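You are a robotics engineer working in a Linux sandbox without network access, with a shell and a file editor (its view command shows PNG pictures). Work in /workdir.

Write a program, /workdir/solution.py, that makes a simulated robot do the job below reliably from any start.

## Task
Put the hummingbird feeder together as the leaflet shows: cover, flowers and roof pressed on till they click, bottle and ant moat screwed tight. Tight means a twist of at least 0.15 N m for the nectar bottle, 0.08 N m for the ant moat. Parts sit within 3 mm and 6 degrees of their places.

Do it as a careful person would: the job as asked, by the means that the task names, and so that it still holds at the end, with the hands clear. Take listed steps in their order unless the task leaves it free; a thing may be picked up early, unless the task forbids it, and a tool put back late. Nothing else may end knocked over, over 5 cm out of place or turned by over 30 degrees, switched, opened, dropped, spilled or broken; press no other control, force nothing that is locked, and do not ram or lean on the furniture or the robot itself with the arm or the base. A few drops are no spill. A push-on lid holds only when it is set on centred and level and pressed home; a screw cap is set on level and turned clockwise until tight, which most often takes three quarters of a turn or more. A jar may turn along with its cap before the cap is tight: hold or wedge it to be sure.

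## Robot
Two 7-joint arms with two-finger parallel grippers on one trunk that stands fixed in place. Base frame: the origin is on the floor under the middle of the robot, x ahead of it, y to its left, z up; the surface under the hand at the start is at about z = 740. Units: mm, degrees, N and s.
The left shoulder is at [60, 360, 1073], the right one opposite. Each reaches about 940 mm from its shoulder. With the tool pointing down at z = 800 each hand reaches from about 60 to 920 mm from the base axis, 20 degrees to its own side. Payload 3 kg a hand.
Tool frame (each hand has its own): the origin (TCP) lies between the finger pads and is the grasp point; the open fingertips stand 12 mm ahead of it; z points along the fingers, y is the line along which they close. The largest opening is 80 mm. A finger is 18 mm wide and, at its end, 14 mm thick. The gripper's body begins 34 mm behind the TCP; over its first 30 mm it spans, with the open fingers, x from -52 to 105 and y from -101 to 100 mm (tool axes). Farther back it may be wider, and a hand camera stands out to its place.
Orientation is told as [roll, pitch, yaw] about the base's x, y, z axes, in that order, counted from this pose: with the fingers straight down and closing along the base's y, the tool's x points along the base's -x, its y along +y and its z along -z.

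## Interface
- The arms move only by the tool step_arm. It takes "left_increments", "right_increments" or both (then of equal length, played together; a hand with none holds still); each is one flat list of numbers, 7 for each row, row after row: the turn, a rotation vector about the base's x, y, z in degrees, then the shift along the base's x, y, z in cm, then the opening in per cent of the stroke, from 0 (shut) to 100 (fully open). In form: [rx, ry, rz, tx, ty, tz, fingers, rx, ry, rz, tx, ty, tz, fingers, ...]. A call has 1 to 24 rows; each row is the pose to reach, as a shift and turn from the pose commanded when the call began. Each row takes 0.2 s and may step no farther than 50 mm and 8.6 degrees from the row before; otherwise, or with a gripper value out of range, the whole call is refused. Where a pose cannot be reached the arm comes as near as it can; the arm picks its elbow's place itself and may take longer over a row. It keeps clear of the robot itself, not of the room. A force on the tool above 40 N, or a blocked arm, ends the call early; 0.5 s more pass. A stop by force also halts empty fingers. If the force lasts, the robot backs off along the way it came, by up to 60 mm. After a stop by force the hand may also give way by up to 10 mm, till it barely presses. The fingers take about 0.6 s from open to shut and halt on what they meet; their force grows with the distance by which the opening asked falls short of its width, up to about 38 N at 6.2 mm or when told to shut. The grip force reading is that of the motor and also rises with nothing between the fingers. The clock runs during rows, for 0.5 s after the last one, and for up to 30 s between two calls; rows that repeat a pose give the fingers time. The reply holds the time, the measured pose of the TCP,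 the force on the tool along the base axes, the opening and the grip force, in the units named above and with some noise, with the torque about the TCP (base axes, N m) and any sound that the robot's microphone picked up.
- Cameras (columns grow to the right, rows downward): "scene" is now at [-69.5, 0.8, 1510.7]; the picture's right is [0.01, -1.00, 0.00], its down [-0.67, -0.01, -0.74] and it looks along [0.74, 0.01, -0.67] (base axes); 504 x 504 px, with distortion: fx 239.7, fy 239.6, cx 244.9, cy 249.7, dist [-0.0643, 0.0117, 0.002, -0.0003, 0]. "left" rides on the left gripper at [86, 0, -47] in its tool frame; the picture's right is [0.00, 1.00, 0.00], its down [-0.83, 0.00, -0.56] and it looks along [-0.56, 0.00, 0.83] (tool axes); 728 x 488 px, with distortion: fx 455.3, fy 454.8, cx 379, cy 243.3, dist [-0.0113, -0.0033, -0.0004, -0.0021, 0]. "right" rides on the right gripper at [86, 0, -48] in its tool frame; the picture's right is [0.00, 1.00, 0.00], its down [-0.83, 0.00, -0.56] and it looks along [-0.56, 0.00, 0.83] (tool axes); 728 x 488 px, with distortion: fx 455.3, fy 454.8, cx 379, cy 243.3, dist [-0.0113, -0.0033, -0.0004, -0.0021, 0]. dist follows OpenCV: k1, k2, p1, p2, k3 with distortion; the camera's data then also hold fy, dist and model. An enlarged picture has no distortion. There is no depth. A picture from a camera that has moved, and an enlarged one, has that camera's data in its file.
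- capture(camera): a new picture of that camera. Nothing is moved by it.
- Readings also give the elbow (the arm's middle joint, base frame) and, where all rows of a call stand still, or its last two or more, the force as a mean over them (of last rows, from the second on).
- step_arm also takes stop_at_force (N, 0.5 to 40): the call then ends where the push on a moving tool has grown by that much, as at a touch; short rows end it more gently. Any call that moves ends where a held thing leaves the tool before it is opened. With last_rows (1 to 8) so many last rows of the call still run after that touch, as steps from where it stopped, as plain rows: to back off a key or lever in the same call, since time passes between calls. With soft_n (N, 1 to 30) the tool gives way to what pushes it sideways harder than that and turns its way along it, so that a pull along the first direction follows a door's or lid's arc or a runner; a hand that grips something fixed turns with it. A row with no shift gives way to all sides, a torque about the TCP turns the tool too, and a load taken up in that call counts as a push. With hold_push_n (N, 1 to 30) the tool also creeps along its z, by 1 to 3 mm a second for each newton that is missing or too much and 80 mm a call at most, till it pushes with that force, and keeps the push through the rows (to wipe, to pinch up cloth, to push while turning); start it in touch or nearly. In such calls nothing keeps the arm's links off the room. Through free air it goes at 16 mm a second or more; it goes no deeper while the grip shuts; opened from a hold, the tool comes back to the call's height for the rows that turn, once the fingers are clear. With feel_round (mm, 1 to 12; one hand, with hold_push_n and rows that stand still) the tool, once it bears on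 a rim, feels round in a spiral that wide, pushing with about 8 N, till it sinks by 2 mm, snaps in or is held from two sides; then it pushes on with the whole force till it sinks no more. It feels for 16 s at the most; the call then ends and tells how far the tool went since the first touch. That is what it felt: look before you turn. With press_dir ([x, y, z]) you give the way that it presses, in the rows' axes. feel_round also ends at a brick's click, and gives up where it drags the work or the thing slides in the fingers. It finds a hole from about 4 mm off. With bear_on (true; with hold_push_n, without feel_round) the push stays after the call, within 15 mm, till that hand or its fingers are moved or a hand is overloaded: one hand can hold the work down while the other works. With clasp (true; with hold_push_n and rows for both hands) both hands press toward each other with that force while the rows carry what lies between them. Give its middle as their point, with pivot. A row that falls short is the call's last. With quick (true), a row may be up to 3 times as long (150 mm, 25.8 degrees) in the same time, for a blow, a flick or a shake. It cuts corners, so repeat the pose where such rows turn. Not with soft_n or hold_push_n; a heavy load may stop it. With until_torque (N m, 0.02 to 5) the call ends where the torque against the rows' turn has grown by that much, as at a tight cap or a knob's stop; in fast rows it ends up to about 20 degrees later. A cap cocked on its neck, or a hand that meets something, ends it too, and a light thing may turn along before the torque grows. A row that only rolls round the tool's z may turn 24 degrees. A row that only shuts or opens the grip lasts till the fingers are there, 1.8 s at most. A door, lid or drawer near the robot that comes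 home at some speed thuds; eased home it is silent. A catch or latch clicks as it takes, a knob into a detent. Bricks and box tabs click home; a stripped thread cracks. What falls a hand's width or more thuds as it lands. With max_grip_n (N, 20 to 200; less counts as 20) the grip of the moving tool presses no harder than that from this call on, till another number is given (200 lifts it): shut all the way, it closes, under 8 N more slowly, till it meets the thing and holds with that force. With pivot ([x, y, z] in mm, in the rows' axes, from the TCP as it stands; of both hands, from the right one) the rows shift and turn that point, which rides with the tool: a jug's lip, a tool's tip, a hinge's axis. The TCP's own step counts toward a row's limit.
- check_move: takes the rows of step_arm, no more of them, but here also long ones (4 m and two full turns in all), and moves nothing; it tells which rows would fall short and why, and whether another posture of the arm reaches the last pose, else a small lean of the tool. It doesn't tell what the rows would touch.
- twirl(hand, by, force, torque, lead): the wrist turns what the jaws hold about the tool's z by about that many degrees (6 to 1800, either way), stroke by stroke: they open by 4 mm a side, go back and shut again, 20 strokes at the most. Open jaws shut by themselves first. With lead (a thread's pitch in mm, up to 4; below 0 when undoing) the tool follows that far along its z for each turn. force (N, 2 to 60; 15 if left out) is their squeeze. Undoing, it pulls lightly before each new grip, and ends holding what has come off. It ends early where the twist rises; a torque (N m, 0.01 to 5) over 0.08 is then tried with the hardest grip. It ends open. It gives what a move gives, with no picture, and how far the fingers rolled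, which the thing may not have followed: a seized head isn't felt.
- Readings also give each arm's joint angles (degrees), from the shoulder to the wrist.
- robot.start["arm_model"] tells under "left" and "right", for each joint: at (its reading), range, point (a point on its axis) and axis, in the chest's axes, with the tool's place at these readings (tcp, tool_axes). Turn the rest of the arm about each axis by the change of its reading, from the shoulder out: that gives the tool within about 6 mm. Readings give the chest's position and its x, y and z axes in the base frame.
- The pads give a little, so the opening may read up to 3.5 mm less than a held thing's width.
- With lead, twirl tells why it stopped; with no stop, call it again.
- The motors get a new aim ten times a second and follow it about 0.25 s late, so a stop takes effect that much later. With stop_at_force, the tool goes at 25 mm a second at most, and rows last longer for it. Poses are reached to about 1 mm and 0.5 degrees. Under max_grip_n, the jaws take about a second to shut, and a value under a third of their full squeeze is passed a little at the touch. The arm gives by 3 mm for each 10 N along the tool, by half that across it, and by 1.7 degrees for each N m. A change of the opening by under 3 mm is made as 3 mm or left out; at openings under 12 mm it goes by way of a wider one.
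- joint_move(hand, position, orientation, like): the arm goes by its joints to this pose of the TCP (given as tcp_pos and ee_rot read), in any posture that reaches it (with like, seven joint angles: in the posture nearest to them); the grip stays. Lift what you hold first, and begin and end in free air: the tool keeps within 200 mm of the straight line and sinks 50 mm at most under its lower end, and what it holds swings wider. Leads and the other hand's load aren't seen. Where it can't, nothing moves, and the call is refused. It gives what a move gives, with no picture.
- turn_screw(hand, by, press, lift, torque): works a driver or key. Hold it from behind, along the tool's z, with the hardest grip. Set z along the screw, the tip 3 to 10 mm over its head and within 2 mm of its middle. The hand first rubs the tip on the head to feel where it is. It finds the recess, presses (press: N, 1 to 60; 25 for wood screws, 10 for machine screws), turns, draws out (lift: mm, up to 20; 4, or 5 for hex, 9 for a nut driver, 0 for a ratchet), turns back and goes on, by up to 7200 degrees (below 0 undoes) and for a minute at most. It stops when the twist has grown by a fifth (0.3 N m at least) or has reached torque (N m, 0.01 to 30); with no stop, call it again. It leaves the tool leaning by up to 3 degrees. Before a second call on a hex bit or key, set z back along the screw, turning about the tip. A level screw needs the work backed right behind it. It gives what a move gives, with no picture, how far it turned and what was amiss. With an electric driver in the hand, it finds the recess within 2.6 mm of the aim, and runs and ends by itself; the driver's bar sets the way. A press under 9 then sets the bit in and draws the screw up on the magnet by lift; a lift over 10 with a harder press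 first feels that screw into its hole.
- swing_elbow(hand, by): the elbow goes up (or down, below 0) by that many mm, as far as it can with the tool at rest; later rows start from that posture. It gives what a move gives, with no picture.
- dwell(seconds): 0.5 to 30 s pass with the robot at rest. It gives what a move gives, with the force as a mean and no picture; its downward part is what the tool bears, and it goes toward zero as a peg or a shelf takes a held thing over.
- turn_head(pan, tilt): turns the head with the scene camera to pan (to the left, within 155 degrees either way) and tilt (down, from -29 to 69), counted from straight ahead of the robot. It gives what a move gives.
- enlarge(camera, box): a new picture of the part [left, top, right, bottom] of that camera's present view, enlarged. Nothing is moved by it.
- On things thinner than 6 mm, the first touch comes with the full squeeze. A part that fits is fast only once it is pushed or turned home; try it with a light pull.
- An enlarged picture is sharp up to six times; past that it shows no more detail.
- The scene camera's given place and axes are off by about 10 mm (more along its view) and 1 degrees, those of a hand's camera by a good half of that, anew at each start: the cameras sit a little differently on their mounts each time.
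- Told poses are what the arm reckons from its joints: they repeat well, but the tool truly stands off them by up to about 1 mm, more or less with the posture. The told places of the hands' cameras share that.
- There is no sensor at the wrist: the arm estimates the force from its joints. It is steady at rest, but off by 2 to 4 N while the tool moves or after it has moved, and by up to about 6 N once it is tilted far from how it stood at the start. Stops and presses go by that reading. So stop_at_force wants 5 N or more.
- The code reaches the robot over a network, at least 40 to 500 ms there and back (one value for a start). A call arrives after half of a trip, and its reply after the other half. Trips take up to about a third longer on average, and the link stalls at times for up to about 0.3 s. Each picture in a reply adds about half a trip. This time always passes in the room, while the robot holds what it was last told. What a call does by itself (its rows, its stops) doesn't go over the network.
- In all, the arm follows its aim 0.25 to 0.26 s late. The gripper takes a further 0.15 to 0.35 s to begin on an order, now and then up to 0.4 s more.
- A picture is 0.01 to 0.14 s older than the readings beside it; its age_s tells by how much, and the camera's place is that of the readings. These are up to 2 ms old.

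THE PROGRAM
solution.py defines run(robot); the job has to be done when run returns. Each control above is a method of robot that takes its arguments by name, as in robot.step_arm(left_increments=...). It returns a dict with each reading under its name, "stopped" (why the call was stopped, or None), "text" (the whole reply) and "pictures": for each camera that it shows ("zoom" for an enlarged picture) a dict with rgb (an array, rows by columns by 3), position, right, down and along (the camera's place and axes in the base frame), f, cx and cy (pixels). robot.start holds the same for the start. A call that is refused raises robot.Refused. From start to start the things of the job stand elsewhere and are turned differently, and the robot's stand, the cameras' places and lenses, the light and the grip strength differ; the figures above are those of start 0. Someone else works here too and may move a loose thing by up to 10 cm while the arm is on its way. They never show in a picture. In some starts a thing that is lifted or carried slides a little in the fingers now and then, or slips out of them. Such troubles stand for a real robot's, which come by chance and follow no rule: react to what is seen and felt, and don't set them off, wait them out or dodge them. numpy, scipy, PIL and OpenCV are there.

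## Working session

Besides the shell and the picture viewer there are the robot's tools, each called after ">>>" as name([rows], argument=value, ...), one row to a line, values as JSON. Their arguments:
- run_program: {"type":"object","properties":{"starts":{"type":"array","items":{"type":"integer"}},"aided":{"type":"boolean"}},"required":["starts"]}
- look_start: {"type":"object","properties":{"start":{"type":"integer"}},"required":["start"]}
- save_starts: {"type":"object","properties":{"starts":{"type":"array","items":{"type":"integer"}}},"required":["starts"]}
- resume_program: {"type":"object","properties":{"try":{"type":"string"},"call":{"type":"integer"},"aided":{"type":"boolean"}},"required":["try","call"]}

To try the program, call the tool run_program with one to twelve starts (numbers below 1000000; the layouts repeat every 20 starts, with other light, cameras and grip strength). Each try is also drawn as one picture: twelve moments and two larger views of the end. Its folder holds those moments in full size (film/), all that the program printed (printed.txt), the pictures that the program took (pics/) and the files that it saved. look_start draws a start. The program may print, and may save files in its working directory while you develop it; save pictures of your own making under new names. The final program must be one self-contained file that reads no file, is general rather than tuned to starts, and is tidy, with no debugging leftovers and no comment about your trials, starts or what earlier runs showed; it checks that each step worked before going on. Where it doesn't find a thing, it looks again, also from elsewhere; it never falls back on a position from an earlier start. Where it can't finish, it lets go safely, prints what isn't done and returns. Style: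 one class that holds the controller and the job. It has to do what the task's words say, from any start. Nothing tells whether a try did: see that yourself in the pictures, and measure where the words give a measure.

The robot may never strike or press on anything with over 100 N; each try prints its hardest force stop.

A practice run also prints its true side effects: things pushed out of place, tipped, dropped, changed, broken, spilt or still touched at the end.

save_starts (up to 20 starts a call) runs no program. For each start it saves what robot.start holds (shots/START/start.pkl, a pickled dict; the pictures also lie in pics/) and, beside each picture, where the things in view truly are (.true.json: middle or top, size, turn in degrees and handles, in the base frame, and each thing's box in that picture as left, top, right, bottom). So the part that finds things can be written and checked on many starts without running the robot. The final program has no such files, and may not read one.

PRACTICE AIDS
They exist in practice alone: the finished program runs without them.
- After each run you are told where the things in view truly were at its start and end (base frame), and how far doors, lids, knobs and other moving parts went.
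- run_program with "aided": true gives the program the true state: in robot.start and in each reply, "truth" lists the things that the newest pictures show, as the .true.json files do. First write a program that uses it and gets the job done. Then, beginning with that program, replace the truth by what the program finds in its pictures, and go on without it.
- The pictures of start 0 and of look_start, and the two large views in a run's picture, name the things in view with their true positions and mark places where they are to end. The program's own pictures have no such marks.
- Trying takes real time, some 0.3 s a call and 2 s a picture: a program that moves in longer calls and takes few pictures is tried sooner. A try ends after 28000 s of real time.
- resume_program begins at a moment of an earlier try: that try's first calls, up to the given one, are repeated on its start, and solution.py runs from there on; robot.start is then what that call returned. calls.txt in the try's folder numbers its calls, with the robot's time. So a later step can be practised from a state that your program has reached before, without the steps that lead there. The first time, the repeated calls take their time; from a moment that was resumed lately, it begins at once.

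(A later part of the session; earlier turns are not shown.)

>>> run_program(starts=[2,10,11,16], aided=true)

```text
start 2: the program ran to its end; ended at 94 s after 53 calls; force stops 0; side effects: none; picture: runs/018_start2/film.png
truly, at the start (base frame, mm): feeder basin middle [631.0, 241.0, 757.0], turned 157.0 degrees; perch ring middle [596.0, 596.0, 757.0], turned -89.0 degrees; neck washer middle [527.0, 451.0, 754.0], turned -89.0 degrees; feeder cover middle [652.0, 1.0, 762.0], turned -88.0 degrees; feeder flower middle [524.0, 34.0, 759.0], turned -88.0 degrees; feeder flower middle [469.0, 22.0, 752.0], turned -111.0 degrees; feeder flower middle [463.0, -157.0, 751.0], turned 23.0 degrees; feeder flower middle [473.0, -82.0, 752.0], turned 126.0 degrees; feeder flower middle [530.0, -190.0, 759.0], turned 4.0 degrees; nectar bottle middle [670.0, -109.0, 808.0], turned -88.0 degrees; copper roof middle [652.0, 452.0, 769.0], turned -89.0 degrees; ant moat middle [612.0, -180.0, 775.0], turned -88.0 degrees; flower tray middle [609.0, -75.0, 751.0], turned -88.0 degrees; perch tray middle [596.0, 551.0, 748.0], turned -89.0 degrees; feeder leaflet middle [917.0, 231.0, 873.0], turned -97.0 degrees
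truly, at the end (base frame, mm): feeder basin middle [631.0, 241.0, 757.0], turned 157.0 degrees; perch ring middle [596.0, 596.0, 757.0], turned -89.0 degrees; neck washer middle [527.0, 451.0, 754.0], turned -89.0 degrees; feeder cover middle [652.0, 1.0, 762.0], turned -88.0 degrees; feeder flower middle [524.0, 34.0, 759.0], turned -88.0 degrees; feeder flower middle [469.0, 22.0, 752.0], turned -111.0 degrees; feeder flower middle [463.0, -157.0, 751.0], turned 23.0 degrees; feeder flower middle [473.0, -82.0, 752.0], turned 126.0 degrees; feeder flower middle [530.0, -190.0, 759.0], turned 4.0 degrees; nectar bottle middle [670.0, -109.0, 808.0], turned -88.0 degrees; copper roof middle [652.0, 452.0, 769.0], turned -89.0 degrees; ant moat middle [612.0, -180.0, 775.0], turned -88.0 degrees; flower tray middle [609.0, -75.0, 751.0], turned -88.0 degrees; perch tray middle [596.0, 551.0, 748.0], turned -89.0 degrees; yellow t-shirt middle [560.0, 852.0, 762.0], its own corners (two of the hem, then the upper outer ends) [[583.0, 801.0, 743.0], [554.0, 856.0, 742.0], [622.0, 884.0, 741.0], [445.0, 808.0, 741.0]], the middle of its top edge [525.0, 897.0, 742.0], 22% lying open
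.9, 50.1, 64.6] st 497 err [ 0.1 -0.5  0.2]
left 27.9 [612. 151. 925.  15.  -3.   0.  78.] tw 104 j [84.0, 41.1, -65.7, 114.1, 28.4, 53.5, 83.5] st 517 err [-0.4 -0.   0.2]
left 32.2 [596. 596. 893.   0.  -0.   0.  24.] tw 0 j [22.2, 29.7, -47.6, 118.1, 31.0, 45.2, -20.7] st 499 err [ 0.  -0.1 -0.2]
left 34.9 [527. 451. 817.   0.  -0.   0.  11.] tw 0 j [33.5, 23.1, -39.7, 139.9, 34.4, 26.1, -24.5] st 391 err [-0.2  0.2  0. ]
left 37.3 [652. 452. 852.   0.  -0.   0.   9.] tw 0 j [29.9, 34.4, -39.9, 115.2, 33.0, 42.0, -21.5] st 511 err [-0.3  0.  -0.1]
left 40.2 [ 380.  600. 1050.    0.   -0.    0.    0.] tw -37 j [17.2, -38.4, -49.9, 145.5, -31.6, 65.3, -11.3] st 364 err [-0.7 -0.3 -0.8]
right 43.2 [ 550. -150. 1000.    0.   -0.    0.    0.] tw -23 j [20.3, 2.4, 3.0, 126.8, -0.2, 50.9, 23.4] st 466 err [-0.3  0.5 -0.4]
right 45.7 [652.   1. 910.   0.  -0.   0. -59.] tw -90 j [32.3, 35.4, -1.1, 91.7, 0.6, 53.2, 89.9] st 607 err [0.  0.6 0.1]
right 49.0 [606.  20. 970.   0.  -0.   0.  31.] tw -3 j [21.9, 26.4, 14.9, 98.1, -8.0, 56.4, 8.5] st 586 err [ 0.1 -0.2  0.4]
right 52.7 [669.  51. 906. -13.  -8.   0. 121.] tw 83 j [23.1, 46.7, 20.2, 75.4, -32.8, 65.6, -68.6] st 652 err [-0.4  0.4  0.2]
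right 56.4 [652.   1. 910.   0.  -0.   0. 211.] tw 180 j [-1.5, 43.8, 41.4, 90.2, -32.4, 58.7, -162.0] st 607 err [ 0.6  0.1 -0.3]
right 57.8 [679.  17. 931.  -8.  13.   0. 211.] tw 180 j [12.3, 58.9, 37.5, 54.0, -29.4, 90.3, -168.7] st 699 err [0.1 0.4 0.6]
right 65.3 [ 670. -109.  922.    0.   -0.    0.   22.] tw 0 j [14.6, 28.8, 8.7, 101.1, -5.6, 50.4, 3.2] st 575 err [0.  0.  0.4]
right 67.8 [ 612. -180.  896.    0.   -0.    0.   18.] tw 0 j [10.8, 19.6, 7.4, 120.5, -3.8, 40.3, 2.5] st 494 err [ 0.3  0.1 -0.3]
right 70.8 [ 463. -157.  873.    0.   -0.    0.   27.] tw 0 j [14.0, 5.3, 12.4, 146.8, -2.3, 28.3, 2.0] st 363 err [-0.2  0.4 -0.4]
right 75.7 [ 463. -157.  858.    0.   -0.    0.  117.] tw 90 j [15.7, 7.7, 10.6, 146.7, -3.1, 25.9, -87.6] st 363 err [0.1 0.4 0. ]
right 80.4 [524.  34. 871.   0.  -0.   0.  40.] tw 0 j [31.1, 26.4, 9.5, 114.1, -6.7, 40.3, 4.3] st 521 err [ 0.4  0.1 -0.2]
right 85.3 [524.  34. 856.   0.  -0.   0. 130.] tw 90 j [18.9, 29.8, 22.0, 113.8, -17.2, 39.7, -78.4] st 521 err [ 0.4 -0.3 -0.2]
right 90.2 [469.  22. 864.   0.  -0.   0.  43.] tw 0 j [29.3, 20.8, 13.4, 125.4, -8.3, 34.6, 5.6] st 472 err [ 0.5 -0.4 -0.3]
right 93.4 [473. -82. 864.   0.  -0.   0.  34.] tw 0 j [22.8, 12.6, 10.7, 137.9, -4.5, 29.9, 3.1] st 410 err [-0.6 -0.1  0.2]

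start 10: the program ran to its end; ended at 104 s after 53 calls; force stops 0; side effects: none; picture: runs/018_start10/film.png
truly, at the start (base frame, mm): feeder basin middle [605.0, 176.0, 757.0], turned -7.0 degrees; perch ring middle [681.0, 519.0, 757.0], turned -86.0 degrees; neck washer middle [622.0, 370.0, 754.0], turned -86.0 degrees; feeder cover middle [705.0, -55.0, 762.0], turned -90.0 degrees; feeder flower middle [578.0, -18.0, 759.0], turned -90.0 degrees; feeder flower middle [474.0, -106.0, 752.0], turned -36.0 degrees; feeder flower middle [511.0, -37.0, 751.0], turned -37.0 degrees; feeder flower middle [605.0, -116.0, 755.0], turned -43.0 degrees; feeder flower middle [578.0, -242.0, 759.0], turned 2.0 degrees; nectar bottle middle [720.0, -165.0, 808.0], turned -90.0 degrees; copper roof middle [747.0, 379.0, 769.0], turned -86.0 degrees; ant moat middle [660.0, -235.0, 775.0], turned -90.0 degrees; flower tray middle [660.0, -130.0, 751.0], turned -90.0 degrees; perch tray middle [684.0, 475.0, 748.0], turned -86.0 degrees; feeder leaflet middle [955.0, 206.0, 873.0], turned -96.0 degrees
truly, at the end (base frame, mm): feeder basin middle [605.0, 176.0, 757.0], turned -7.0 degrees; perch ring middle [681.0, 519.0, 757.0], turned -86.0 degrees; neck washer middle [622.0, 370.0, 754.0], turned -86.0 degrees; feeder cover middle [705.0, -55.0, 762.0], turned -90.0 degrees; feeder flower middle [578.0, -18.0, 759.0], turned -90.0 degrees; feeder flower middle [474.0, -106.0, 752.0], turned -36.0 degrees; feeder flower middle [511.0, -37.0, 751.0], turned -37.0 degrees; feeder flower middle [605.0, -116.0, 755.0], turned -43.0 degrees; feeder flower middle [578.0, -242.0, 759.0], turned 2.0 degrees; nectar bottle middle [720.0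, -165.0, 808.0], turned -90.0 degrees; copper roof middle [747.0, 379.0, 769.0], turned -86.0 degrees; flower tray middle [660.0, -130.0, 751.0], turned -90.0 degrees; yellow t-shirt middle [610.0, 802.0, 762.0], its own corners (two of the hem, then the upper outer ends) [[633.0, 751.0, 743.0], [604.0, 806.0, 742.0], [672.0, 834.0, 741.0], [495.0, 758.0, 741.0]], the middle of its top edge [575.0, 847.0, 742.0], 22% lying open
37.3, 48.7, 65.3] st 489 err [0.4 0.2 0.1]
left 31.4 [575.  89. 925.  14.  -5.   0.  71.] tw 104 j [92.1, 39.3, -65.9, 116.4, 26.7, 51.7, 84.4] st 509 err [0.3 0.4 0.1]
left 36.0 [681. 519. 893.   0.  -0.   0.  14.] tw 0 j [23.7, 36.9, -42.5, 104.9, 31.6, 50.8, -19.5] st 554 err [-0.2  0.2  0. ]
left 39.0 [622. 370. 817.   0.  -0.   0.   1.] tw 0 j [35.6, 33.0, -35.3, 122.3, 33.5, 34.8, -22.5] st 476 err [0.3 0.5 0. ]
left 41.8 [747. 379. 852.   0.  -0.   0.   2.] tw 0 j [26.9, 46.0, -34.3, 92.5, 31.0, 51.6, -17.5] st 599 err [ 0.1 -0.2 -0.2]
left 45.4 [ 380.  600. 1050.    0.   -0.    0.    0.] tw -37 j [16.4, -37.6, -49.3, 145.4, -30.8, 64.7, -11.8] st 364 err [ 0.2  0.5 -0.6]
right 48.6 [ 550. -150. 1000.    0.   -0.    0.    0.] tw -23 j [17.8, 2.4, 5.5, 126.8, -0.3, 51.0, 23.5] st 466 err [ 0.   0.2 -0.2]
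right 51.3 [705. -55. 910.   0.  -0.   0. -65.] tw -90 j [28.1, 39.1, -3.5, 85.4, 2.7, 55.8, 88.4] st 627 err [0.3 0.4 0. ]
right 54.9 [661. -32. 970.   0.  -0.   0.  25.] tw -3 j [18.3, 29.7, 12.4, 92.6, -7.3, 58.4, 7.6] st 606 err [-0.2 -0.4  0.1]
right 58.8 [727.  -7. 906. -14.  -6.   0. 115.] tw 83 j [19.5, 50.8, 17.9, 67.8, -31.1, 67.7, -70.9] st 672 err [ 0.4 -0.  -0.1]
right 62.8 [705. -55. 910.   0.  -0.   0. 205.] tw 180 j [-4.0, 46.2, 38.8, 84.5, -31.5, 60.3, -163.2] st 627 err [0.1 0.5 0.5]
right 64.6 [705. -55. 931.  -6.  14.   0. 205.] tw 180 j [4.5, 55.4, 36.8, 60.4, -27.7, 87.6, -168.4] st 688 err [ 0.1 -0.4 -0.1]
right 72.5 [ 720. -165.  922.    0.   -0.    0.   16.] tw 0 j [11.3, 33.6, 6.1, 93.1, -4.2, 53.6, 2.5] st 603 err [0.3 0.3 0. ]
right 75.3 [ 660. -235.  896.    0.   -0.    0.   12.] tw 0 j [7.3, 24.0, 4.7, 113.2, -2.6, 43.0, 1.5] st 526 err [-0.2 -0.1  0.4]
right 79.1 [511. -37. 873.   0.  -0.   0.  36.] tw 0 j [20.9, 19.1, 14.5, 126.3, -8.6, 35.4, 5.9] st 467 err [-0.1  0.2 -0.3]
right 84.2 [511. -37. 858.   0.  -0.   0. 126.] tw 90 j [11.2, 22.3, 23.9, 126.1, -16.1, 34.4, -78.8] st 467 err [-0.5  0.2  0.2]
right 89.8 [ 605. -116.  873.    0.   -0.    0.   24.] tw 0 j [15.5, 24.5, 8.8, 117.0, -5.8, 39.1, 3.9] st 509 err [-0.1  0.2 -0.1]
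right 95.0 [ 605. -116.  858.    0.   -0.    0.  114.] tw 90 j [4.0, 27.5, 20.4, 116.9, -15.5, 38.0, -79.8] st 509 err [ 0.1  0.1 -0.3]
right 100.0 [578. -18. 871.   0.  -0.   0.  33.] tw 0 j [22.1, 28.2, 11.8, 111.4, -8.1, 41.2, 5.0] st 533 err [ 0.1  0.  -0.3]
right 103.7 [ 474. -106.  864.    0.   -0.    0.   32.] tw 0 j [18.4, 11.1, 12.6, 140.3, -4.9, 28.9, 3.3] st 398 err [0.  0.  0.1]

start 11: the program ran to its end; ended at 94 s after 53 calls; force stops 0; side effects: none; picture: runs/018_start11/film.png
truly, at the start (base frame, mm): feeder basin middle [816.0, 240.0, 757.0], turned 95.0 degrees; perch ring middle [742.0, 639.0, 757.0], turned -106.0 degrees; neck washer middle [634.0, 519.0, 754.0], turned -106.0 degrees; feeder cover middle [770.0, 42.0, 762.0], turned -96.0 degrees; feeder flower middle [648.0, 91.0, 759.0], turned -96.0 degrees; feeder flower middle [658.0, -15.0, 756.0], turned -19.0 degrees; feeder flower middle [571.0, -95.0, 751.0], turned 45.0 degrees; feeder flower middle [637.0, -77.0, 759.0], turned -27.0 degrees; feeder flower middle [626.0, -132.0, 759.0], turned -4.0 degrees; nectar bottle middle [775.0, -69.0, 808.0], turned -96.0 degrees; copper roof middle [754.0, 484.0, 769.0], turned -106.0 degrees; ant moat middle [708.0, -133.0, 775.0], turned -96.0 degrees; flower tray middle [718.0, -29.0, 751.0], turned -96.0 degrees
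truly, at the end (base frame, mm): feeder basin middle [816.0, 240.0, 757.0], turned 95.0 degrees; perch ring middle [742.0, 639.0, 757.0], turned -106.0 degrees; neck washer middle [634.0, 519.0, 754.0], turned -106.0 degrees; feeder cover middle [770.0, 42.0, 762.0], turned -96.0 degrees; feeder flower middle [648.0, 91.0, 759.0], turned -96.0 degrees; feeder flower middle [658.0, -15.0, 756.0], turned -19.0 degrees; feeder flower middle [571.0, -95.0, 751.0], turned 45.0 degrees; feeder flower middle [637.0, -77.0, 759.0], turned -27.0 degrees; feeder flower middle [626.0, -132.0, 759.0], turned -4.0 degrees; nectar bottle middle [775.0, -69.0, 808.0], turned -96.0 degrees; copper roof middle [754.0, 484.0, 769.0], turned -106.0 degrees; ant moat middle [708.0, -133.0, 775.0], turned -96.0 degrees; flower tray middle [718.0, -29.0, 751.0], turned -96.0 degrees
j [33.0, 58.4, -40.5, 64.3, 36.0, 69.0, 75.5] st 679 err [ 0.  -0.3 -0.2]
left 28.3 [802. 149. 925.  15.  -2.   0.  81.] tw 101 j [42.8, 62.5, -45.5, 56.8, 25.5, 73.8, 89.8] st 694 err [0.2 0.1 0.1]
left 32.7 [742. 639. 893.   0.  -0.   0.  22.] tw 0 j [1.5, 50.4, -33.7, 77.0, 29.4, 61.2, -14.5] st 650 err [-0.3  0.4 -0.3]
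left 35.5 [634. 519. 817.   0.  -0.   0.  15.] tw 0 j [16.6, 36.0, -32.1, 115.4, 31.3, 37.2, -20.7] st 510 err [ 0.1 -0.1 -0.1]
left 38.0 [754. 484. 852.   0.  -0.   0.  10.] tw 0 j [14.1, 47.5, -30.3, 87.6, 27.7, 52.7, -15.1] st 617 err [ 0.5 -0.1 -0.2]
left 41.1 [ 380.  600. 1050.    0.   -0.    0.    0.] tw -37 j [9.5, -33.7, -43.4, 146.0, -25.4, 62.3, -16.2] st 364 err [-0.1 -0.3  0. ]
right 44.0 [ 550. -150. 1000.    0.   -0.    0.    0.] tw -23 j [17.0, 2.4, 6.3, 126.8, -0.4, 50.9, 23.5] st 466 err [ 0.   0.  -0.3]
right 46.7 [742.  26. 910.   0.  -0.   0. -60.] tw -90 j [29.8, 56.4, -0.4, 54.9, 0.4, 68.9, 89.9] st 697 err [ 0.1  0.4 -0.2]
right 49.9 [711.  54. 970.   0.  -0.   0.  30.] tw -3 j [24.7, 49.7, 13.5, 59.0, -10.9, 72.5, 7.4] st 692 err [ 0.2 -0.4  0.4]
right 53.6 [718.  48. 906. -13.  -7.   0. 120.] tw 84 j [24.9, 56.4, 18.3, 57.9, -32.1, 71.7, -72.7] st 691 err [ 0.3  0.2 -0.2]
right 57.2 [742.  26. 910.   0.  -0.   0. 210.] tw 180 j [11.3, 61.2, 35.5, 54.5, -32.3, 72.4, -168.4] st 697 err [-0.5  0.2  0.5]
right 58.7 [680.  -9. 931.  -7.  13.   0. 210.] tw 180 j [8.5, 54.7, 36.7, 61.6, -27.8, 86.9, -168.1] st 687 err [-0.1 -0.5  0.2]
right 66.1 [775. -69. 922.   0.  -0.   0.  22.] tw 0 j [18.5, 51.8, 6.0, 61.5, -5.2, 67.2, 2.1] st 686 err [-0.4 -0.1  0. ]
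right 68.6 [ 708. -133.  896.    0.   -0.    0.   19.] tw 0 j [12.8, 35.6, 7.6, 94.1, -5.9, 50.8, 3.3] st 600 err [ 0.2 -0.1  0. ]
right 71.6 [571. -95. 874.   0.  -0.   0.  27.] tw 0 j [16.2, 21.6, 11.2, 121.8, -7.2, 37.2, 4.8] st 488 err [ 0.4  0.  -0.6]
right 76.5 [571. -95. 859.   0.  -0.   0. 117.] tw 90 j [5.5, 24.7, 21.8, 121.5, -15.5, 36.4, -79.3] st 488 err [-0.3  0.3 -0.4]
right 81.2 [648.  91. 871.   0.  -0.   0.  37.] tw 0 j [30.2, 48.2, 10.0, 76.1, -9.0, 56.6, 4.3] st 653 err [0.1 0.  0.4]
right 86.0 [648.  91. 856.   0.  -0.   0. 127.] tw 90 j [20.5, 51.9, 23.8, 75.7, -22.4, 57.0, -78.9] st 653 err [0.5 0.1 0. ]
right 91.1 [658. -15. 868.   0.  -0.   0.  30.] tw 0 j [23.0, 38.8, 8.2, 93.2, -6.6, 48.5, 3.8] st 602 err [0.2 0.3 0.3]
right 94.2 [637. -77. 871.   0.  -0.   0.  26.] tw 0 j [19.3, 30.9, 7.2, 106.5, -5.2, 42.7, 3.5] st 555 err [-0.1 -0.1 -0.7]

start 16: the program ran to its end; ended at 98 s after 53 calls; force stops 0; side effects: none; picture: runs/018_start16/film.png
truly, at the start (base frame, mm): feeder basin middle [631.0, 116.0, 757.0], turned -124.0 degrees; perch ring middle [616.0, 450.0, 757.0], turned -96.0 degrees; neck washer middle [530.0, 314.0, 754.0], turned -96.0 degrees; feeder cover middle [655.0, -155.0, 762.0], turned -90.0 degrees; feeder flower middle [528.0, -118.0, 759.0], turned -90.0 degrees; feeder flower middle [454.0, -305.0, 751.0], turned -93.0 degrees; feeder flower middle [458.0, -120.0, 751.0], turned -87.0 degrees; feeder flower middle [406.0, -186.0, 752.0], turned -48.0 degrees; feeder flower middle [528.0, -342.0, 759.0], turned 2.0 degrees; nectar bottle middle [670.0, -265.0, 808.0], turned -90.0 degrees; copper roof middle [655.0, 300.0, 769.0], turned -96.0 degrees; ant moat middle [610.0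, -335.0, 775.0], turned -90.0 degrees; flower tray middle [610.0, -230.0, 751.0], turned -90.0 degrees; perch tray middle [611.0, 405.0, 748.0], turned -96.0 degrees
truly, at the end (base frame, mm): feeder basin middle [631.0, 116.0, 757.0], turned -124.0 degrees; perch ring middle [616.0, 450.0, 757.0], turned -96.0 degrees; neck washer middle [530.0, 314.0, 754.0], turned -96.0 degrees; feeder cover middle [655.0, -155.0, 762.0], turned -90.0 degrees; feeder flower middle [528.0, -118.0, 759.0], turned -90.0 degrees; feeder flower middle [454.0, -305.0, 751.0], turned -93.0 degrees; feeder flower middle [458.0, -120.0, 751.0], turned -87.0 degrees; feeder flower middle [406.0, -186.0, 752.0], turned -48.0 degrees; nectar bottle middle [670.0, -265.0, 808.0], turned -90.0 degrees; copper roof middle [655.0, 300.0, 769.0], turned -96.0 degrees; ant moat middle [610.0, -335.0, 775.0], turned -90.0 degrees; flower tray middle [610.0, -230.0, 751.0], turned -90.0 degrees; yellow t-shirt middle [560.0, 702.0, 762.0], its own corners (two of the hem, then the upper outer ends) [[583.0, 651.0, 743.0], [554.0, 706.0, 742.0], [622.0, 734.0, 741.0], [445.0, 658.0, 741.0]], the middle of its top edge [525.0, 747.0, 742.0], 22% lying open; perch tray middle [611.0, 405.0, 748.0], turned -96.0 degrees
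31. 925.  14.  -6.   0.  67.] tw 103 j [89.6, 46.8, -63.8, 105.3, 31.3, 57.2, 82.2] st 553 err [-0.3  0.2  0.3]
left 33.8 [616. 450. 893.   0.  -0.   0.   9.] tw 0 j [41.5, 27.6, -51.6, 122.8, 31.4, 43.9, -21.1] st 476 err [0.3 0.  0.3]
left 36.5 [530. 314. 817.   0.  -0.   0.  -6.] tw 0 j [51.7, 23.1, -41.0, 140.6, 36.5, 25.9, -26.1] st 387 err [-0.9  0.6 -0.1]
left 39.1 [655. 300. 852.   0.  -0.   0.  -6.] tw 0 j [45.0, 34.6, -40.4, 115.2, 33.5, 42.1, -21.7] st 510 err [ 0.4  0.  -0.3]
left 42.6 [ 380.  600. 1050.    0.   -0.    0.    0.] tw -37 j [22.0, -42.1, -53.6, 144.9, -35.5, 67.7, -8.0] st 364 err [ 0.  -0.2  0. ]
right 45.6 [ 550. -150. 1000.    0.   -0.    0.    0.] tw -23 j [19.7, 2.4, 3.6, 126.7, -0.2, 50.9, 23.4] st 466 err [ 0.   0.3 -0.3]
right 48.4 [ 655. -155.  910.    0.   -0.    0.  -71.] tw -90 j [23.3, 25.1, -4.6, 108.9, 2.5, 46.3, 88.5] st 543 err [-0.4  0.3  0.4]
right 51.8 [ 614. -127.  970.    0.   -0.    0.   19.] tw -4 j [14.1, 15.7, 9.2, 113.5, -3.3, 51.3, 6.1] st 524 err [ 0.5 -0.5  0.3]
right 55.6 [ 682. -110.  906.  -14.   -5.    0.  109.] tw 83 j [12.3, 33.8, 15.0, 96.4, -28.4, 55.9, -66.7] st 588 err [-0.1 -0.  -0.1]
right 59.4 [ 655. -155.  910.    0.   -0.    0.  199.] tw 180 j [-14.7, 30.4, 36.7, 108.4, -23.9, 48.8, -164.8] st 543 err [ 0.2 -0.6 -0.4]
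right 61.1 [ 742. -125.  931.   -5.   14.    0.  199.] tw 180 j [2.1, 56.2, 31.4, 56.3, -24.0, 88.4, -170.4] st 696 err [-0.5  0.1 -0.2]
right 68.9 [ 670. -265.  922.    0.   -0.    0.    9.] tw 0 j [6.6, 22.1, 2.4, 111.7, -1.3, 46.4, 0.7] st 533 err [0.  0.2 0. ]
right 71.4 [ 610. -335.  896.    0.   -0.    0.    3.] tw 0 j [2.7, 15.1, -0.2, 127.3, 0.3, 37.3, -0.3] st 464 err [-0.4 -0.2  0.1]
right 74.6 [ 454. -305.  869.    0.   -0.    0.    8.] tw 0 j [5.3, -1.3, 2.7, 156.8, 0.0, 24.5, 0.1] st 310 err [-0.1  0.7 -0.1]
right 79.5 [ 454. -305.  854.    0.   -0.    0.   98.] tw 90 j [15.2, 1.4, -7.1, 156.7, 0.4, 22.0, -90.3] st 310 err [-0.1  0.2  0.2]
right 84.1 [ 458. -120.  869.    0.   -0.    0.   31.] tw 0 j [20.8, 7.7, 9.9, 144.1, -2.9, 28.6, 2.0] st 377 err [ 0.2  0.2 -0.3]
right 89.0 [ 458. -120.  854.    0.   -0.    0.  121.] tw 90 j [20.1, 9.9, 10.5, 144.2, -4.7, 26.2, -86.2] st 377 err [-0.4  0.7  0.8]
right 94.2 [ 528. -118.  871.    0.   -0.    0.   27.] tw 0 j [24.9, 15.2, 2.4, 132.0, -1.0, 33.0, 0.6] st 439 err [ 0.1  0.  -0.2]
right 97.8 [ 406. -186.  864.    0.   -0.    0.   27.] tw 0 j [23.7, -1.7, 3.1, 158.6, 0.4, 23.1, -0.6] st 299 err [ 0.4  0.5 -0.7]
```

```bash
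cd /workdir; ls runs | tail -4; for r in $(ls -d runs/* | tail -4); do echo $r; grep -h 'MOVED\|STOP' $r/printed.txt | cut -c1-300; done; cut -c1-200 $(ls -d runs/* | tail -1)/printed.txt
```

```text
018_start10
018_start11
018_start16
018_start2
runs/018_start10
runs/018_start11
runs/018_start16
runs/018_start2
left 1.8 [ 450.  400. 1150.    0.   -0.    0.   -0.] tw -6 j [0.0, -30.4, -4.9, 136.9, -2.5, 73.4, -3.6] st 418 err [-0.1  0.  -0.2]
right 3.8 [ 360. -140. 1150.    0.   -0.    0.    0.] tw -36 j [18.8, -35.2, 14.2, 139.5, 8.4, 74.9, 28.4] st 404 err [ 0.1  0.3 -0.4]
left 6.1 [ 380.  600. 1050.    0.   -0.    0.    0.] tw -37 j [-11.1, -26.8, -24.6, 146.8, -12.7, 58.6, -26.7] st 364 err [-0.2 -0.3 -0.1]
right 8.9 [ 380. -520. 1050.    0.   -0.    0.   -0.] tw 27 j [-2.4, -35.5, -23.1, 153.2, -14.9, 60.9, -14.2] st 328 err [ 0.1 -0.1 -0.1]
left 15.6 [ 631.  241.  904.    0.   -0.    0. -192.] tw -180 j [25.8, 19.3, -14.2, 120.1, 7.0, 41.3, -185.0] st 497 err [-0.7 -0.1  0.1]
left 18.9 [ 676.  262.  964.    0.   -0.    0. -102.] tw -93 j [34.6, 21.8, -27.8, 108.5, 12.7, 52.8, -101.2] st 545 err [-0.1 -0.1 -0.6]
left 22.5 [656. 195. 900.   3.  15.  -0. -12.] tw 3 j [47.3, 38.2, -38.3, 96.7, 24.2, 69.5, -11.4] st 590 err [-0.1 -0.1 -0.6]
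left 26.2 [631. 241. 904.   0.  -0.   0.  78.] tw 90 j [66.9, 34.3, -58.3, 117.5, 38.9, 50.1, 64.6] st 497 err [ 0.1 -0.5  0.2]
left 27.9 [612. 151. 925.  15.  -3.   0.  78.] tw 104 j [84.0, 41.1, -65.7, 114.1, 28.4, 53.5, 83.5] st 517 err [-0.4 -0.   0.2]
left 32.2 [596. 596. 893.   0.  -0.   0.  24.] tw 0 j [22.2, 29.7, -47.6, 118.1, 31.0, 45.2, -20.7] st 499 err [ 0.  -0.1 -0.2]
left 34.9 [527. 451. 817.   0.  -0.   0.  11.] tw 0 j [33.5, 23.1, -39.7, 139.9, 34.4, 26.1, -24.5] st 391 err [-0.2  0.2  0. ]
left 37.3 [652. 452. 852.   0.  -0.   0.   9.] tw 0 j [29.9, 34.4, -39.9, 115.2, 33.0, 42.0, -21.5] st 511 err [-0.3  0.  -0.1]
left 40.2 [ 380.  600. 1050.    0.   -0.    0.    0.] tw -37 j [17.2, -38.4, -49.9, 145.5, -31.6, 65.3, -11.3] st 364 err [-0.7 -0.3 -0.8]
right 43.2 [ 550. -150. 1000.    0.   -0.    0.    0.] tw -23 j [20.3, 2.4, 3.0, 126.8, -0.2, 50.9, 23.4] st 466 err [-0.3  0.5 -0.4]
right 45.7 [652.   1. 910.   0.  -0.   0. -59.] tw -90 j [32.3, 35.4, -1.1, 91.7, 0.6, 53.2, 89.9] st 607 err [0.  0.6 0.1]
right 49.0 [606.  20. 970.   0.  -0.   0.  31.] tw -3 j [21.9, 26.4, 14.9, 98.1, -8.0, 56.4, 8.5] st 586 err [ 0.1 -0.2  0.4]
right 52.7 [669.  51. 906. -13.  -8.   0. 121.] tw 83 j [23.1, 46.7, 20.2, 75.4, -32.8, 65.6, -68.6] st 652 err [-0.4  0.4  0.2]
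right 56.4 [652.   1. 910.   0.  -0.   0. 211.] tw 180 j [-1.5, 43.8, 41.4, 90.2, -32.4, 58.7, -162.0] st 607 err [ 0.6  0.1 -0.3]
right 57.8 [679.  17. 931.  -8.  13.   0. 211.] tw 180 j [12.3, 58.9, 37.5, 54.0, -29.4, 90.3, -168.7] st 699 err [0.1 0.4 0.6]
right 65.3 [ 670. -109.  922.    0.   -0.    0.   22.] tw 0 j [14.6, 28.8, 8.7, 101.1, -5.6, 50.4, 3.2] st 575 err [0.  0.  0.4]
right 67.8 [ 612. -180.  896.    0.   -0.    0.   18.] tw 0 j [10.8, 19.6, 7.4, 120.5, -3.8, 40.3, 2.5] st 494 err [ 0.3  0.1 -0.3]
right 70.8 [ 463. -157.  873.    0.   -0.    0.   27.] tw 0 j [14.0, 5.3, 12.4, 146.8, -2.3, 28.3, 2.0] st 363 err [-0.2  0.4 -0.4]
right 75.7 [ 463. -157.  858.    0.   -0.    0.  117.] tw 90 j [15.7, 7.7, 10.6, 146.7, -3.1, 25.9, -87.6] st 363 err [0.1 0.4 0. ]
right 80.4 [524.  34. 871.   0.  -0.   0.  40.] tw 0 j [31.1, 26.4, 9.5, 114.1, -6.7, 40.3, 4.3] st 521 err [ 0.4  0.1 -0.2]
right 85.3 [524.  34. 856.   0.  -0.   0. 130.] tw 90 j [18.9, 29.8, 22.0, 113.8, -17.2, 39.7, -78.4] st 521 err [ 0.4 -0.3 -0.2]
right 90.2 [469.  22. 864.   0.  -0.   0.  43.] tw 0 j [29.3, 20.8, 13.4, 125.4, -8.3, 34.6, 5.6] st 472 err [ 0.5 -0.4 -0.3]
right 93.4 [473. -82. 864.   0.  -0.   0.  34.] tw 0 j [22.8, 12.6, 10.7, 137.9, -4.5, 29.9, 3.1] st 410 err [-0.6 -0.1  0.2]
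```

```bash
cd /workdir; sed -i "s/^        print(h, s.r\['time'\].*$/        pass/" dev/collect.py; cp dev/collect.py solution.py; cat > dev/data.py <<'EOF'
import pickle, cv2, glob, numpy as np
def load(run):
    D = pickle.load(open(glob.glob('/workdir/runs/%s/data.pkl' % run)[0], 'rb'))
    for d in D: d['pic']['rgb'] = cv2.imdecode(d['pic']['rgb'], 1)
    return D
def sheet(ims, cols, scale, out='/workdir/pics/a.png'):
    ims = [cv2.resize(i, None, fx=scale, fy=scale, interpolation=cv2.INTER_AREA) for i in ims]
    h = max(i.shape[0] for i in ims); w = max(i.shape[1] for i in ims)
    W = np.zeros((h * -(-len(ims) // cols), w * cols, 3), np.uint8)
    for k, i in enumerate(ims): W[k // cols * h:k // cols * h + i.shape[0], k % cols * w:k % cols * w + i.shape[1]] = i
    cv2.imwrite(out, W[..., ::-1])
EOF
python3 - <<'EOF'
import sys; sys.path.insert(0,'dev')
from data import *
ims=[]
for s in (2,11,16):
    D=load('018_start%d'%s); ims+=[d['pic']['rgb'] for d in D[:3]]
    print([(d['tag'],d['pic']['rgb'].shape,round(d['pic']['f'],1),d['pic']['cx'],d['pic']['cy']) for d in D[:3]], D[0]['pic'].keys())
sheet(ims,3,0.75)
EOF
```

```text
[('survey', (485, 728, 3), 445.0, 374.4, 241.6), ('survey', (485, 728, 3), 445.0, 374.4, 241.6), ('scene', (504, 504, 3), 362.1, 235.6, 283.6)] dict_keys(['position', 'right', 'down', 'along', 'f', 'cx', 'cy', 'age_s', 'rgb'])
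[('survey', (485, 728, 3), 445.0, 374.4, 241.6), ('survey', (485, 728, 3), 445.0, 374.4, 241.6), ('scene', (504, 504, 3), 362.2, 235.6, 283.6)] dict_keys(['position', 'right', 'down', 'along', 'f', 'cx', 'cy', 'age_s', 'rgb'])
[('survey', (485, 728, 3), 445.0, 374.4, 241.6), ('survey', (485, 728, 3), 445.0, 374.4, 241.6), ('scene', (504, 504, 3), 426.6, 235.6, 283.2)] dict_keys(['position', 'right', 'down', 'along', 'f', 'cx', 'cy', 'age_s', 'rgb'])
```

View /workdir/pics/a.png

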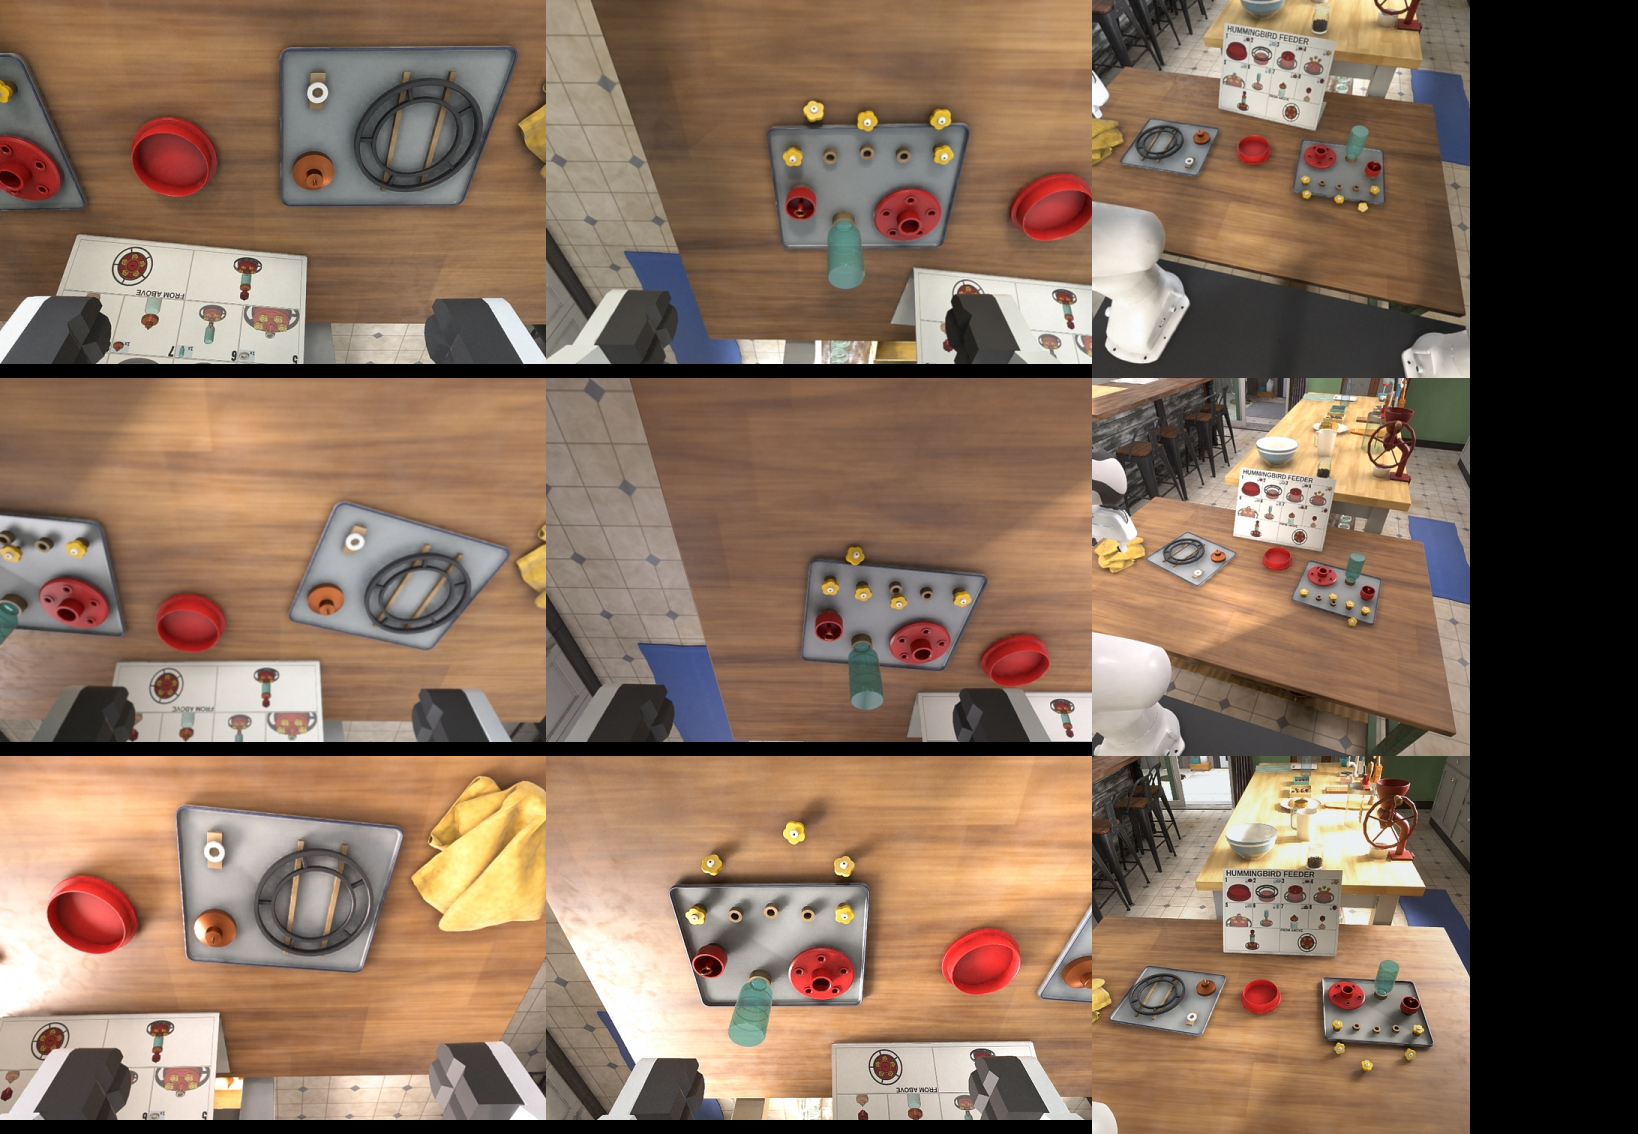

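>>> run_program(starts=[24,28,32,35,39,27], aided=true)

```text
start 24: the program ran to its end; ended at 94 s after 53 calls; force stops 0; side effects: none; picture: runs/019_start24/film.png
truly, at the start (base frame, mm): feeder basin middle [765.0, 192.0, 757.0], turned 100.0 degrees; perch ring middle [740.0, 530.0, 757.0], turned -91.0 degrees; neck washer middle [668.0, 386.0, 754.0], turned -91.0 degrees; feeder cover middle [764.0, -51.0, 762.0], turned -89.0 degrees; feeder flower middle [636.0, -16.0, 759.0], turned -89.0 degrees; feeder flower middle [528.0, -60.0, 752.0], turned -70.0 degrees; feeder flower middle [606.0, -123.0, 756.0], turned -156.0 degrees; feeder flower middle [652.0, -155.0, 755.0], turned 5.0 degrees; feeder flower middle [641.0, -240.0, 759.0], turned 3.0 degrees; nectar bottle middle [781.0, -161.0, 808.0], turned -89.0 degrees; copper roof middle [793.0, 384.0, 769.0], turned -91.0 degrees; ant moat middle [722.0, -232.0, 775.0], turned -89.0 degrees; flower tray middle [720.0, -127.0, 751.0], turned -89.0 degrees; perch tray middle [739.0, 485.0, 748.0], turned -91.0 degrees
truly, at the end (base frame, mm): feeder basin middle [765.0, 192.0, 757.0], turned 100.0 degrees; perch ring middle [740.0, 530.0, 757.0], turned -91.0 degrees; neck washer middle [668.0, 386.0, 754.0], turned -91.0 degrees; feeder cover middle [764.0, -51.0, 762.0], turned -89.0 degrees; feeder flower middle [636.0, -16.0, 759.0], turned -89.0 degrees; feeder flower middle [528.0, -60.0, 752.0], turned -70.0 degrees; feeder flower middle [606.0, -123.0, 756.0], turned -156.0 degrees; feeder flower middle [652.0, -155.0, 755.0], turned 5.0 degrees; feeder flower middle [641.0, -240.0, 759.0], turned 3.0 degrees; nectar bottle middle [781.0, -161.0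, 808.0], turned -89.0 degrees; copper roof middle [793.0, 384.0, 769.0], turned -91.0 degrees; ant moat middle [722.0, -232.0, 775.0], turned -89.0 degrees; flower tray middle [720.0, -127.0, 751.0], turned -89.0 degrees; yellow t-shirt middle [660.0, 802.0, 762.0], its own corners (two of the hem, then the upper outer ends) [[683.0, 751.0, 743.0], [654.0, 806.0, 742.0], [722.0, 834.0, 741.0], [545.0, 758.0, 741.0]], the middle of its top edge [625.0, 847.0, 742.0], 22% lying open

start 28: the program ran to its end; ended at 102 s after 53 calls; force stops 0; side effects: none; picture: runs/019_start28/film.png
truly, at the start (base frame, mm): feeder basin middle [763.0, 211.0, 757.0], turned 38.0 degrees; perch ring middle [724.0, 586.0, 757.0], turned -99.0 degrees; neck washer middle [633.0, 453.0, 754.0], turned -99.0 degrees; feeder cover middle [755.0, -5.0, 762.0], turned -90.0 degrees; feeder flower middle [628.0, 32.0, 759.0], turned -90.0 degrees; feeder flower middle [447.0, -35.0, 752.0], turned 142.0 degrees; feeder flower middle [607.0, -29.0, 756.0], turned 7.0 degrees; feeder flower middle [657.0, -123.0, 755.0], turned -10.0 degrees; feeder flower middle [628.0, -192.0, 759.0], turned 2.0 degrees; nectar bottle middle [770.0, -115.0, 808.0], turned -90.0 degrees; copper roof middle [756.0, 434.0, 769.0], turned -99.0 degrees; ant moat middle [710.0, -185.0, 775.0], turned -90.0 degrees; flower tray middle [710.0, -80.0, 751.0], turned -90.0 degrees; perch tray middle [717.0, 541.0, 748.0], turned -99.0 degrees
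truly, at the end (base frame, mm): feeder basin middle [763.0, 211.0, 757.0], turned 38.0 degrees; perch ring middle [724.0, 586.0, 757.0], turned -99.0 degrees; neck washer middle [633.0, 453.0, 754.0], turned -99.0 degrees; feeder cover middle [755.0, -5.0, 762.0], turned -90.0 degrees; feeder flower middle [628.0, 32.0, 759.0], turned -90.0 degrees; feeder flower middle [447.0, -35.0, 752.0], turned 142.0 degrees; feeder flower middle [607.0, -29.0, 756.0], turned 7.0 degrees; feeder flower middle [657.0, -123.0, 755.0], turned -10.0 degrees; feeder flower middle [628.0, -192.0, 759.0], turned 2.0 degrees; nectar bottle middle [770.0, -115.0, 808.0], turned -90.0 degrees; copper roof middle [756.0, 434.0, 769.0], turned -99.0 degrees; ant moat middle [710.0, -185.0, 775.0], turned -90.0 degrees; flower tray middle [710.0, -80.0, 751.0], turned -90.0 degrees

start 32: the program ran to its end; ended at 108 s after 51 calls; force stops 0; side effects: none; picture: runs/019_start32/film.png
truly, at the start (base frame, mm): feeder basin middle [611.0, 276.0, 757.0], turned -59.0 degrees; perch ring middle [628.0, 642.0, 757.0], turned -95.0 degrees; neck washer middle [546.0, 503.0, 754.0], turned -95.0 degrees; feeder cover middle [655.0, 45.0, 762.0], turned -90.0 degrees; feeder flower middle [528.0, 82.0, 759.0], turned -90.0 degrees; feeder flower middle [474.0, -73.0, 752.0], turned 142.0 degrees; feeder flower middle [522.0, 4.0, 756.0], turned -129.0 degrees; feeder flower middle [534.0, -86.0, 759.0], turned -21.0 degrees; feeder flower middle [528.0, -142.0, 759.0], turned 2.0 degrees; nectar bottle middle [670.0, -65.0, 808.0], turned -90.0 degrees; copper roof middle [671.0, 493.0, 769.0], turned -95.0 degrees; ant moat middle [610.0, -135.0, 775.0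], turned -90.0 degrees; flower tray middle [610.0, -30.0, 751.0], turned -90.0 degrees; perch tray middle [624.0, 597.0, 748.0], turned -95.0 degrees
truly, at the end (base frame, mm): feeder basin middle [611.0, 276.0, 757.0], turned -59.0 degrees; perch ring middle [628.0, 642.0, 757.0], turned -95.0 degrees; neck washer middle [546.0, 503.0, 754.0], turned -95.0 degrees; feeder cover middle [655.0, 45.0, 762.0], turned -90.0 degrees; feeder flower middle [528.0, 82.0, 759.0], turned -90.0 degrees; feeder flower middle [474.0, -73.0, 752.0], turned 142.0 degrees; feeder flower middle [522.0, 4.0, 756.0], turned -129.0 degrees; feeder flower middle [534.0, -86.0, 759.0], turned -21.0 degrees; feeder flower middle [528.0, -142.0, 759.0], turned 2.0 degrees; nectar bottle middle [670.0, -65.0, 808.0], turned -90.0 degrees; copper roof middle [671.0, 493.0, 769.0], turned -95.0 degrees; ant moat middle [610.0, -135.0, 775.0], turned -90.0 degrees; flower tray middle [610.0, -30.0, 751.0], turned -90.0 degrees; perch tray middle [624.0, 597.0, 748.0], turned -95.0 degrees

start 35: the program ran to its end; ended at 116 s after 53 calls; force stops 0; side effects: none; picture: runs/019_start35/film.png
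truly, at the start (base frame, mm): feeder basin middle [649.0, 86.0, 757.0], turned 18.0 degrees; perch ring middle [638.0, 425.0, 757.0], turned -92.0 degrees; neck washer middle [564.0, 282.0, 754.0], turned -92.0 degrees; feeder cover middle [678.0, -106.0, 762.0], turned -92.0 degrees; feeder flower middle [552.0, -65.0, 759.0], turned -92.0 degrees; feeder flower middle [404.0, -221.0, 752.0], turned -47.0 degrees; feeder flower middle [529.0, -231.0, 755.0], turned 101.0 degrees; feeder flower middle [411.0, -77.0, 752.0], turned -53.0 degrees; feeder flower middle [545.0, -289.0, 759.0], turned 0.0 degrees; nectar bottle middle [690.0, -217.0, 808.0], turned -92.0 degrees; copper roof middle [689.0, 278.0, 769.0], turned -92.0 degrees; ant moat middle [628.0, -285.0, 775.0], turned -92.0 degrees; flower tray middle [631.0, -180.0, 751.0], turned -92.0 degrees; feeder leaflet middle [915.0, 31.0, 873.0], turned -99.0 degrees; perch tray middle [637.0, 380.0, 748.0], turned -92.0 degrees
truly, at the end (base frame, mm): feeder basin middle [649.0, 86.0, 757.0], turned 18.0 degrees; perch ring middle [638.0, 425.0, 757.0], turned -92.0 degrees; neck washer middle [564.0, 282.0, 754.0], turned -92.0 degrees; feeder cover middle [678.0, -106.0, 762.0], turned -92.0 degrees; feeder flower middle [552.0, -65.0, 759.0], turned -92.0 degrees; feeder flower middle [404.0, -221.0, 752.0], turned -47.0 degrees; feeder flower middle [411.0, -77.0, 752.0], turned -53.0 degrees; feeder flower middle [545.0, -289.0, 759.0], turned 0.0 degrees; copper roof middle [689.0, 278.0, 769.0], turned -92.0 degrees; flower tray middle [631.0, -180.0, 751.0], turned -92.0 degrees; yellow t-shirt middle [560.0, 752.0, 762.0], its own corners (two of the hem, then the upper outer ends)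 [[583.0, 701.0, 743.0], [554.0, 756.0, 742.0], [622.0, 784.0, 741.0], [445.0, 708.0, 741.0]], the middle of its top edge [525.0, 797.0, 742.0], 22% lying open

start 39: the program ran to its end; ended at 108 s after 53 calls; force stops 0; side effects: none; picture: runs/019_start39/film.png
truly, at the start (base frame, mm): feeder basin middle [629.0, 205.0, 757.0], turned -76.0 degrees; perch ring middle [625.0, 551.0, 757.0], turned -104.0 degrees; neck washer middle [523.0, 427.0, 754.0], turned -104.0 degrees; feeder cover middle [686.0, -17.0, 762.0], turned -98.0 degrees; feeder flower middle [565.0, 36.0, 759.0], turned -98.0 degrees; feeder flower middle [380.0, -47.0, 752.0], turned 7.0 degrees; feeder flower middle [534.0, -147.0, 755.0], turned 156.0 degrees; feeder flower middle [415.0, 26.0, 752.0], turned 95.0 degrees; feeder flower middle [535.0, -185.0, 759.0], turned -6.0 degrees; nectar bottle middle [686.0, -128.0, 808.0], turned -98.0 degrees; copper roof middle [644.0, 397.0, 769.0], turned -104.0 degrees; ant moat middle [617.0, -190.0, 775.0], turned -98.0 degrees; flower tray middle [631.0, -86.0, 751.0], turned -98.0 degrees; perch tray middle [615.0, 508.0, 748.0], turned -104.0 degrees
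truly, at the end (base frame, mm): feeder basin middle [629.0, 205.0, 757.0], turned -76.0 degrees; perch ring middle [625.0, 551.0, 757.0], turned -104.0 degrees; neck washer middle [523.0, 427.0, 754.0], turned -104.0 degrees; feeder cover middle [686.0, -17.0, 762.0], turned -98.0 degrees; feeder flower middle [565.0, 36.0, 759.0], turned -98.0 degrees; feeder flower middle [380.0, -47.0, 752.0], turned 7.0 degrees; feeder flower middle [534.0, -147.0, 755.0], turned 156.0 degrees; feeder flower middle [415.0, 26.0, 752.0], turned 95.0 degrees; feeder flower middle [535.0, -185.0, 759.0], turned -6.0 degrees; nectar bottle middle [686.0, -128.0, 808.0], turned -98.0 degrees; copper roof middle [644.0, 397.0, 769.0], turned -104.0 degrees; ant moat middle [617.0, -190.0, 775.0], turned -98.0 degrees; flower tray middle [631.0, -86.0, 751.0], turned -98.0 degrees; perch tray middle [615.0, 508.0, 748.0], turned -104.0 degrees; yellow t-shirt middle [560.0, 852.0, 762.0], its own corners (two of the hem, then the upper outer ends) [[583.0, 801.0, 743.0], [554.0, 856.0, 742.0], [622.0, 884.0, 741.0], [445.0, 808.0, 741.0]], the middle of its top edge [525.0, 897.0, 742.0], 22% lying open

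start 27: the program ran to its end; ended at 98 s after 53 calls; force stops 0; side effects: none; picture: runs/019_start27/film.png
truly, at the start (base frame, mm): feeder basin middle [598.0, 163.0, 757.0], turned -19.0 degrees; perch ring middle [620.0, 493.0, 757.0], turned -83.0 degrees; neck washer middle [567.0, 341.0, 754.0], turned -83.0 degrees; feeder cover middle [655.0, -55.0, 762.0], turned -90.0 degrees; feeder flower middle [528.0, -18.0, 759.0], turned -90.0 degrees; feeder flower middle [457.0, -52.0, 751.0], turned -123.0 degrees; feeder flower middle [554.0, -142.0, 756.0], turned 33.0 degrees; feeder flower middle [335.0, -84.0, 752.0], turned 143.0 degrees; feeder flower middle [528.0, -242.0, 759.0], turned 2.0 degrees; nectar bottle middle [670.0, -165.0, 808.0], turned -90.0 degrees; copper roof middle [691.0, 355.0, 769.0], turned -83.0 degrees; ant moat middle [610.0, -235.0, 775.0], turned -90.0 degrees; flower tray middle [610.0, -130.0, 751.0], turned -90.0 degrees; feeder leaflet middle [943.0, 201.0, 873.0], turned -92.0 degrees; perch tray middle [625.0, 448.0, 748.0], turned -83.0 degrees
truly, at the end (base frame, mm): feeder basin middle [598.0, 163.0, 757.0], turned -19.0 degrees; perch ring middle [620.0, 493.0, 757.0], turned -83.0 degrees; neck washer middle [567.0, 341.0, 754.0], turned -83.0 degrees; feeder cover middle [655.0, -55.0, 762.0], turned -90.0 degrees; feeder flower middle [528.0, -18.0, 759.0], turned -90.0 degrees; feeder flower middle [457.0, -52.0, 751.0], turned -123.0 degrees; feeder flower middle [554.0, -142.0, 756.0], turned 33.0 degrees; feeder flower middle [335.0, -84.0, 752.0], turned 143.0 degrees; copper roof middle [691.0, 355.0, 769.0], turned -83.0 degrees; flower tray middle [610.0, -130.0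, 751.0], turned -90.0 degrees; yellow t-shirt middle [560.0, 802.0, 762.0], its own corners (two of the hem, then the upper outer ends) [[583.0, 751.0, 743.0], [554.0, 806.0, 742.0], [622.0, 834.0, 741.0], [445.0, 758.0, 741.0]], the middle of its top edge [525.0, 847.0, 742.0], 22% lying open; perch tray middle [625.0, 448.0, 748.0], turned -83.0 degrees
```

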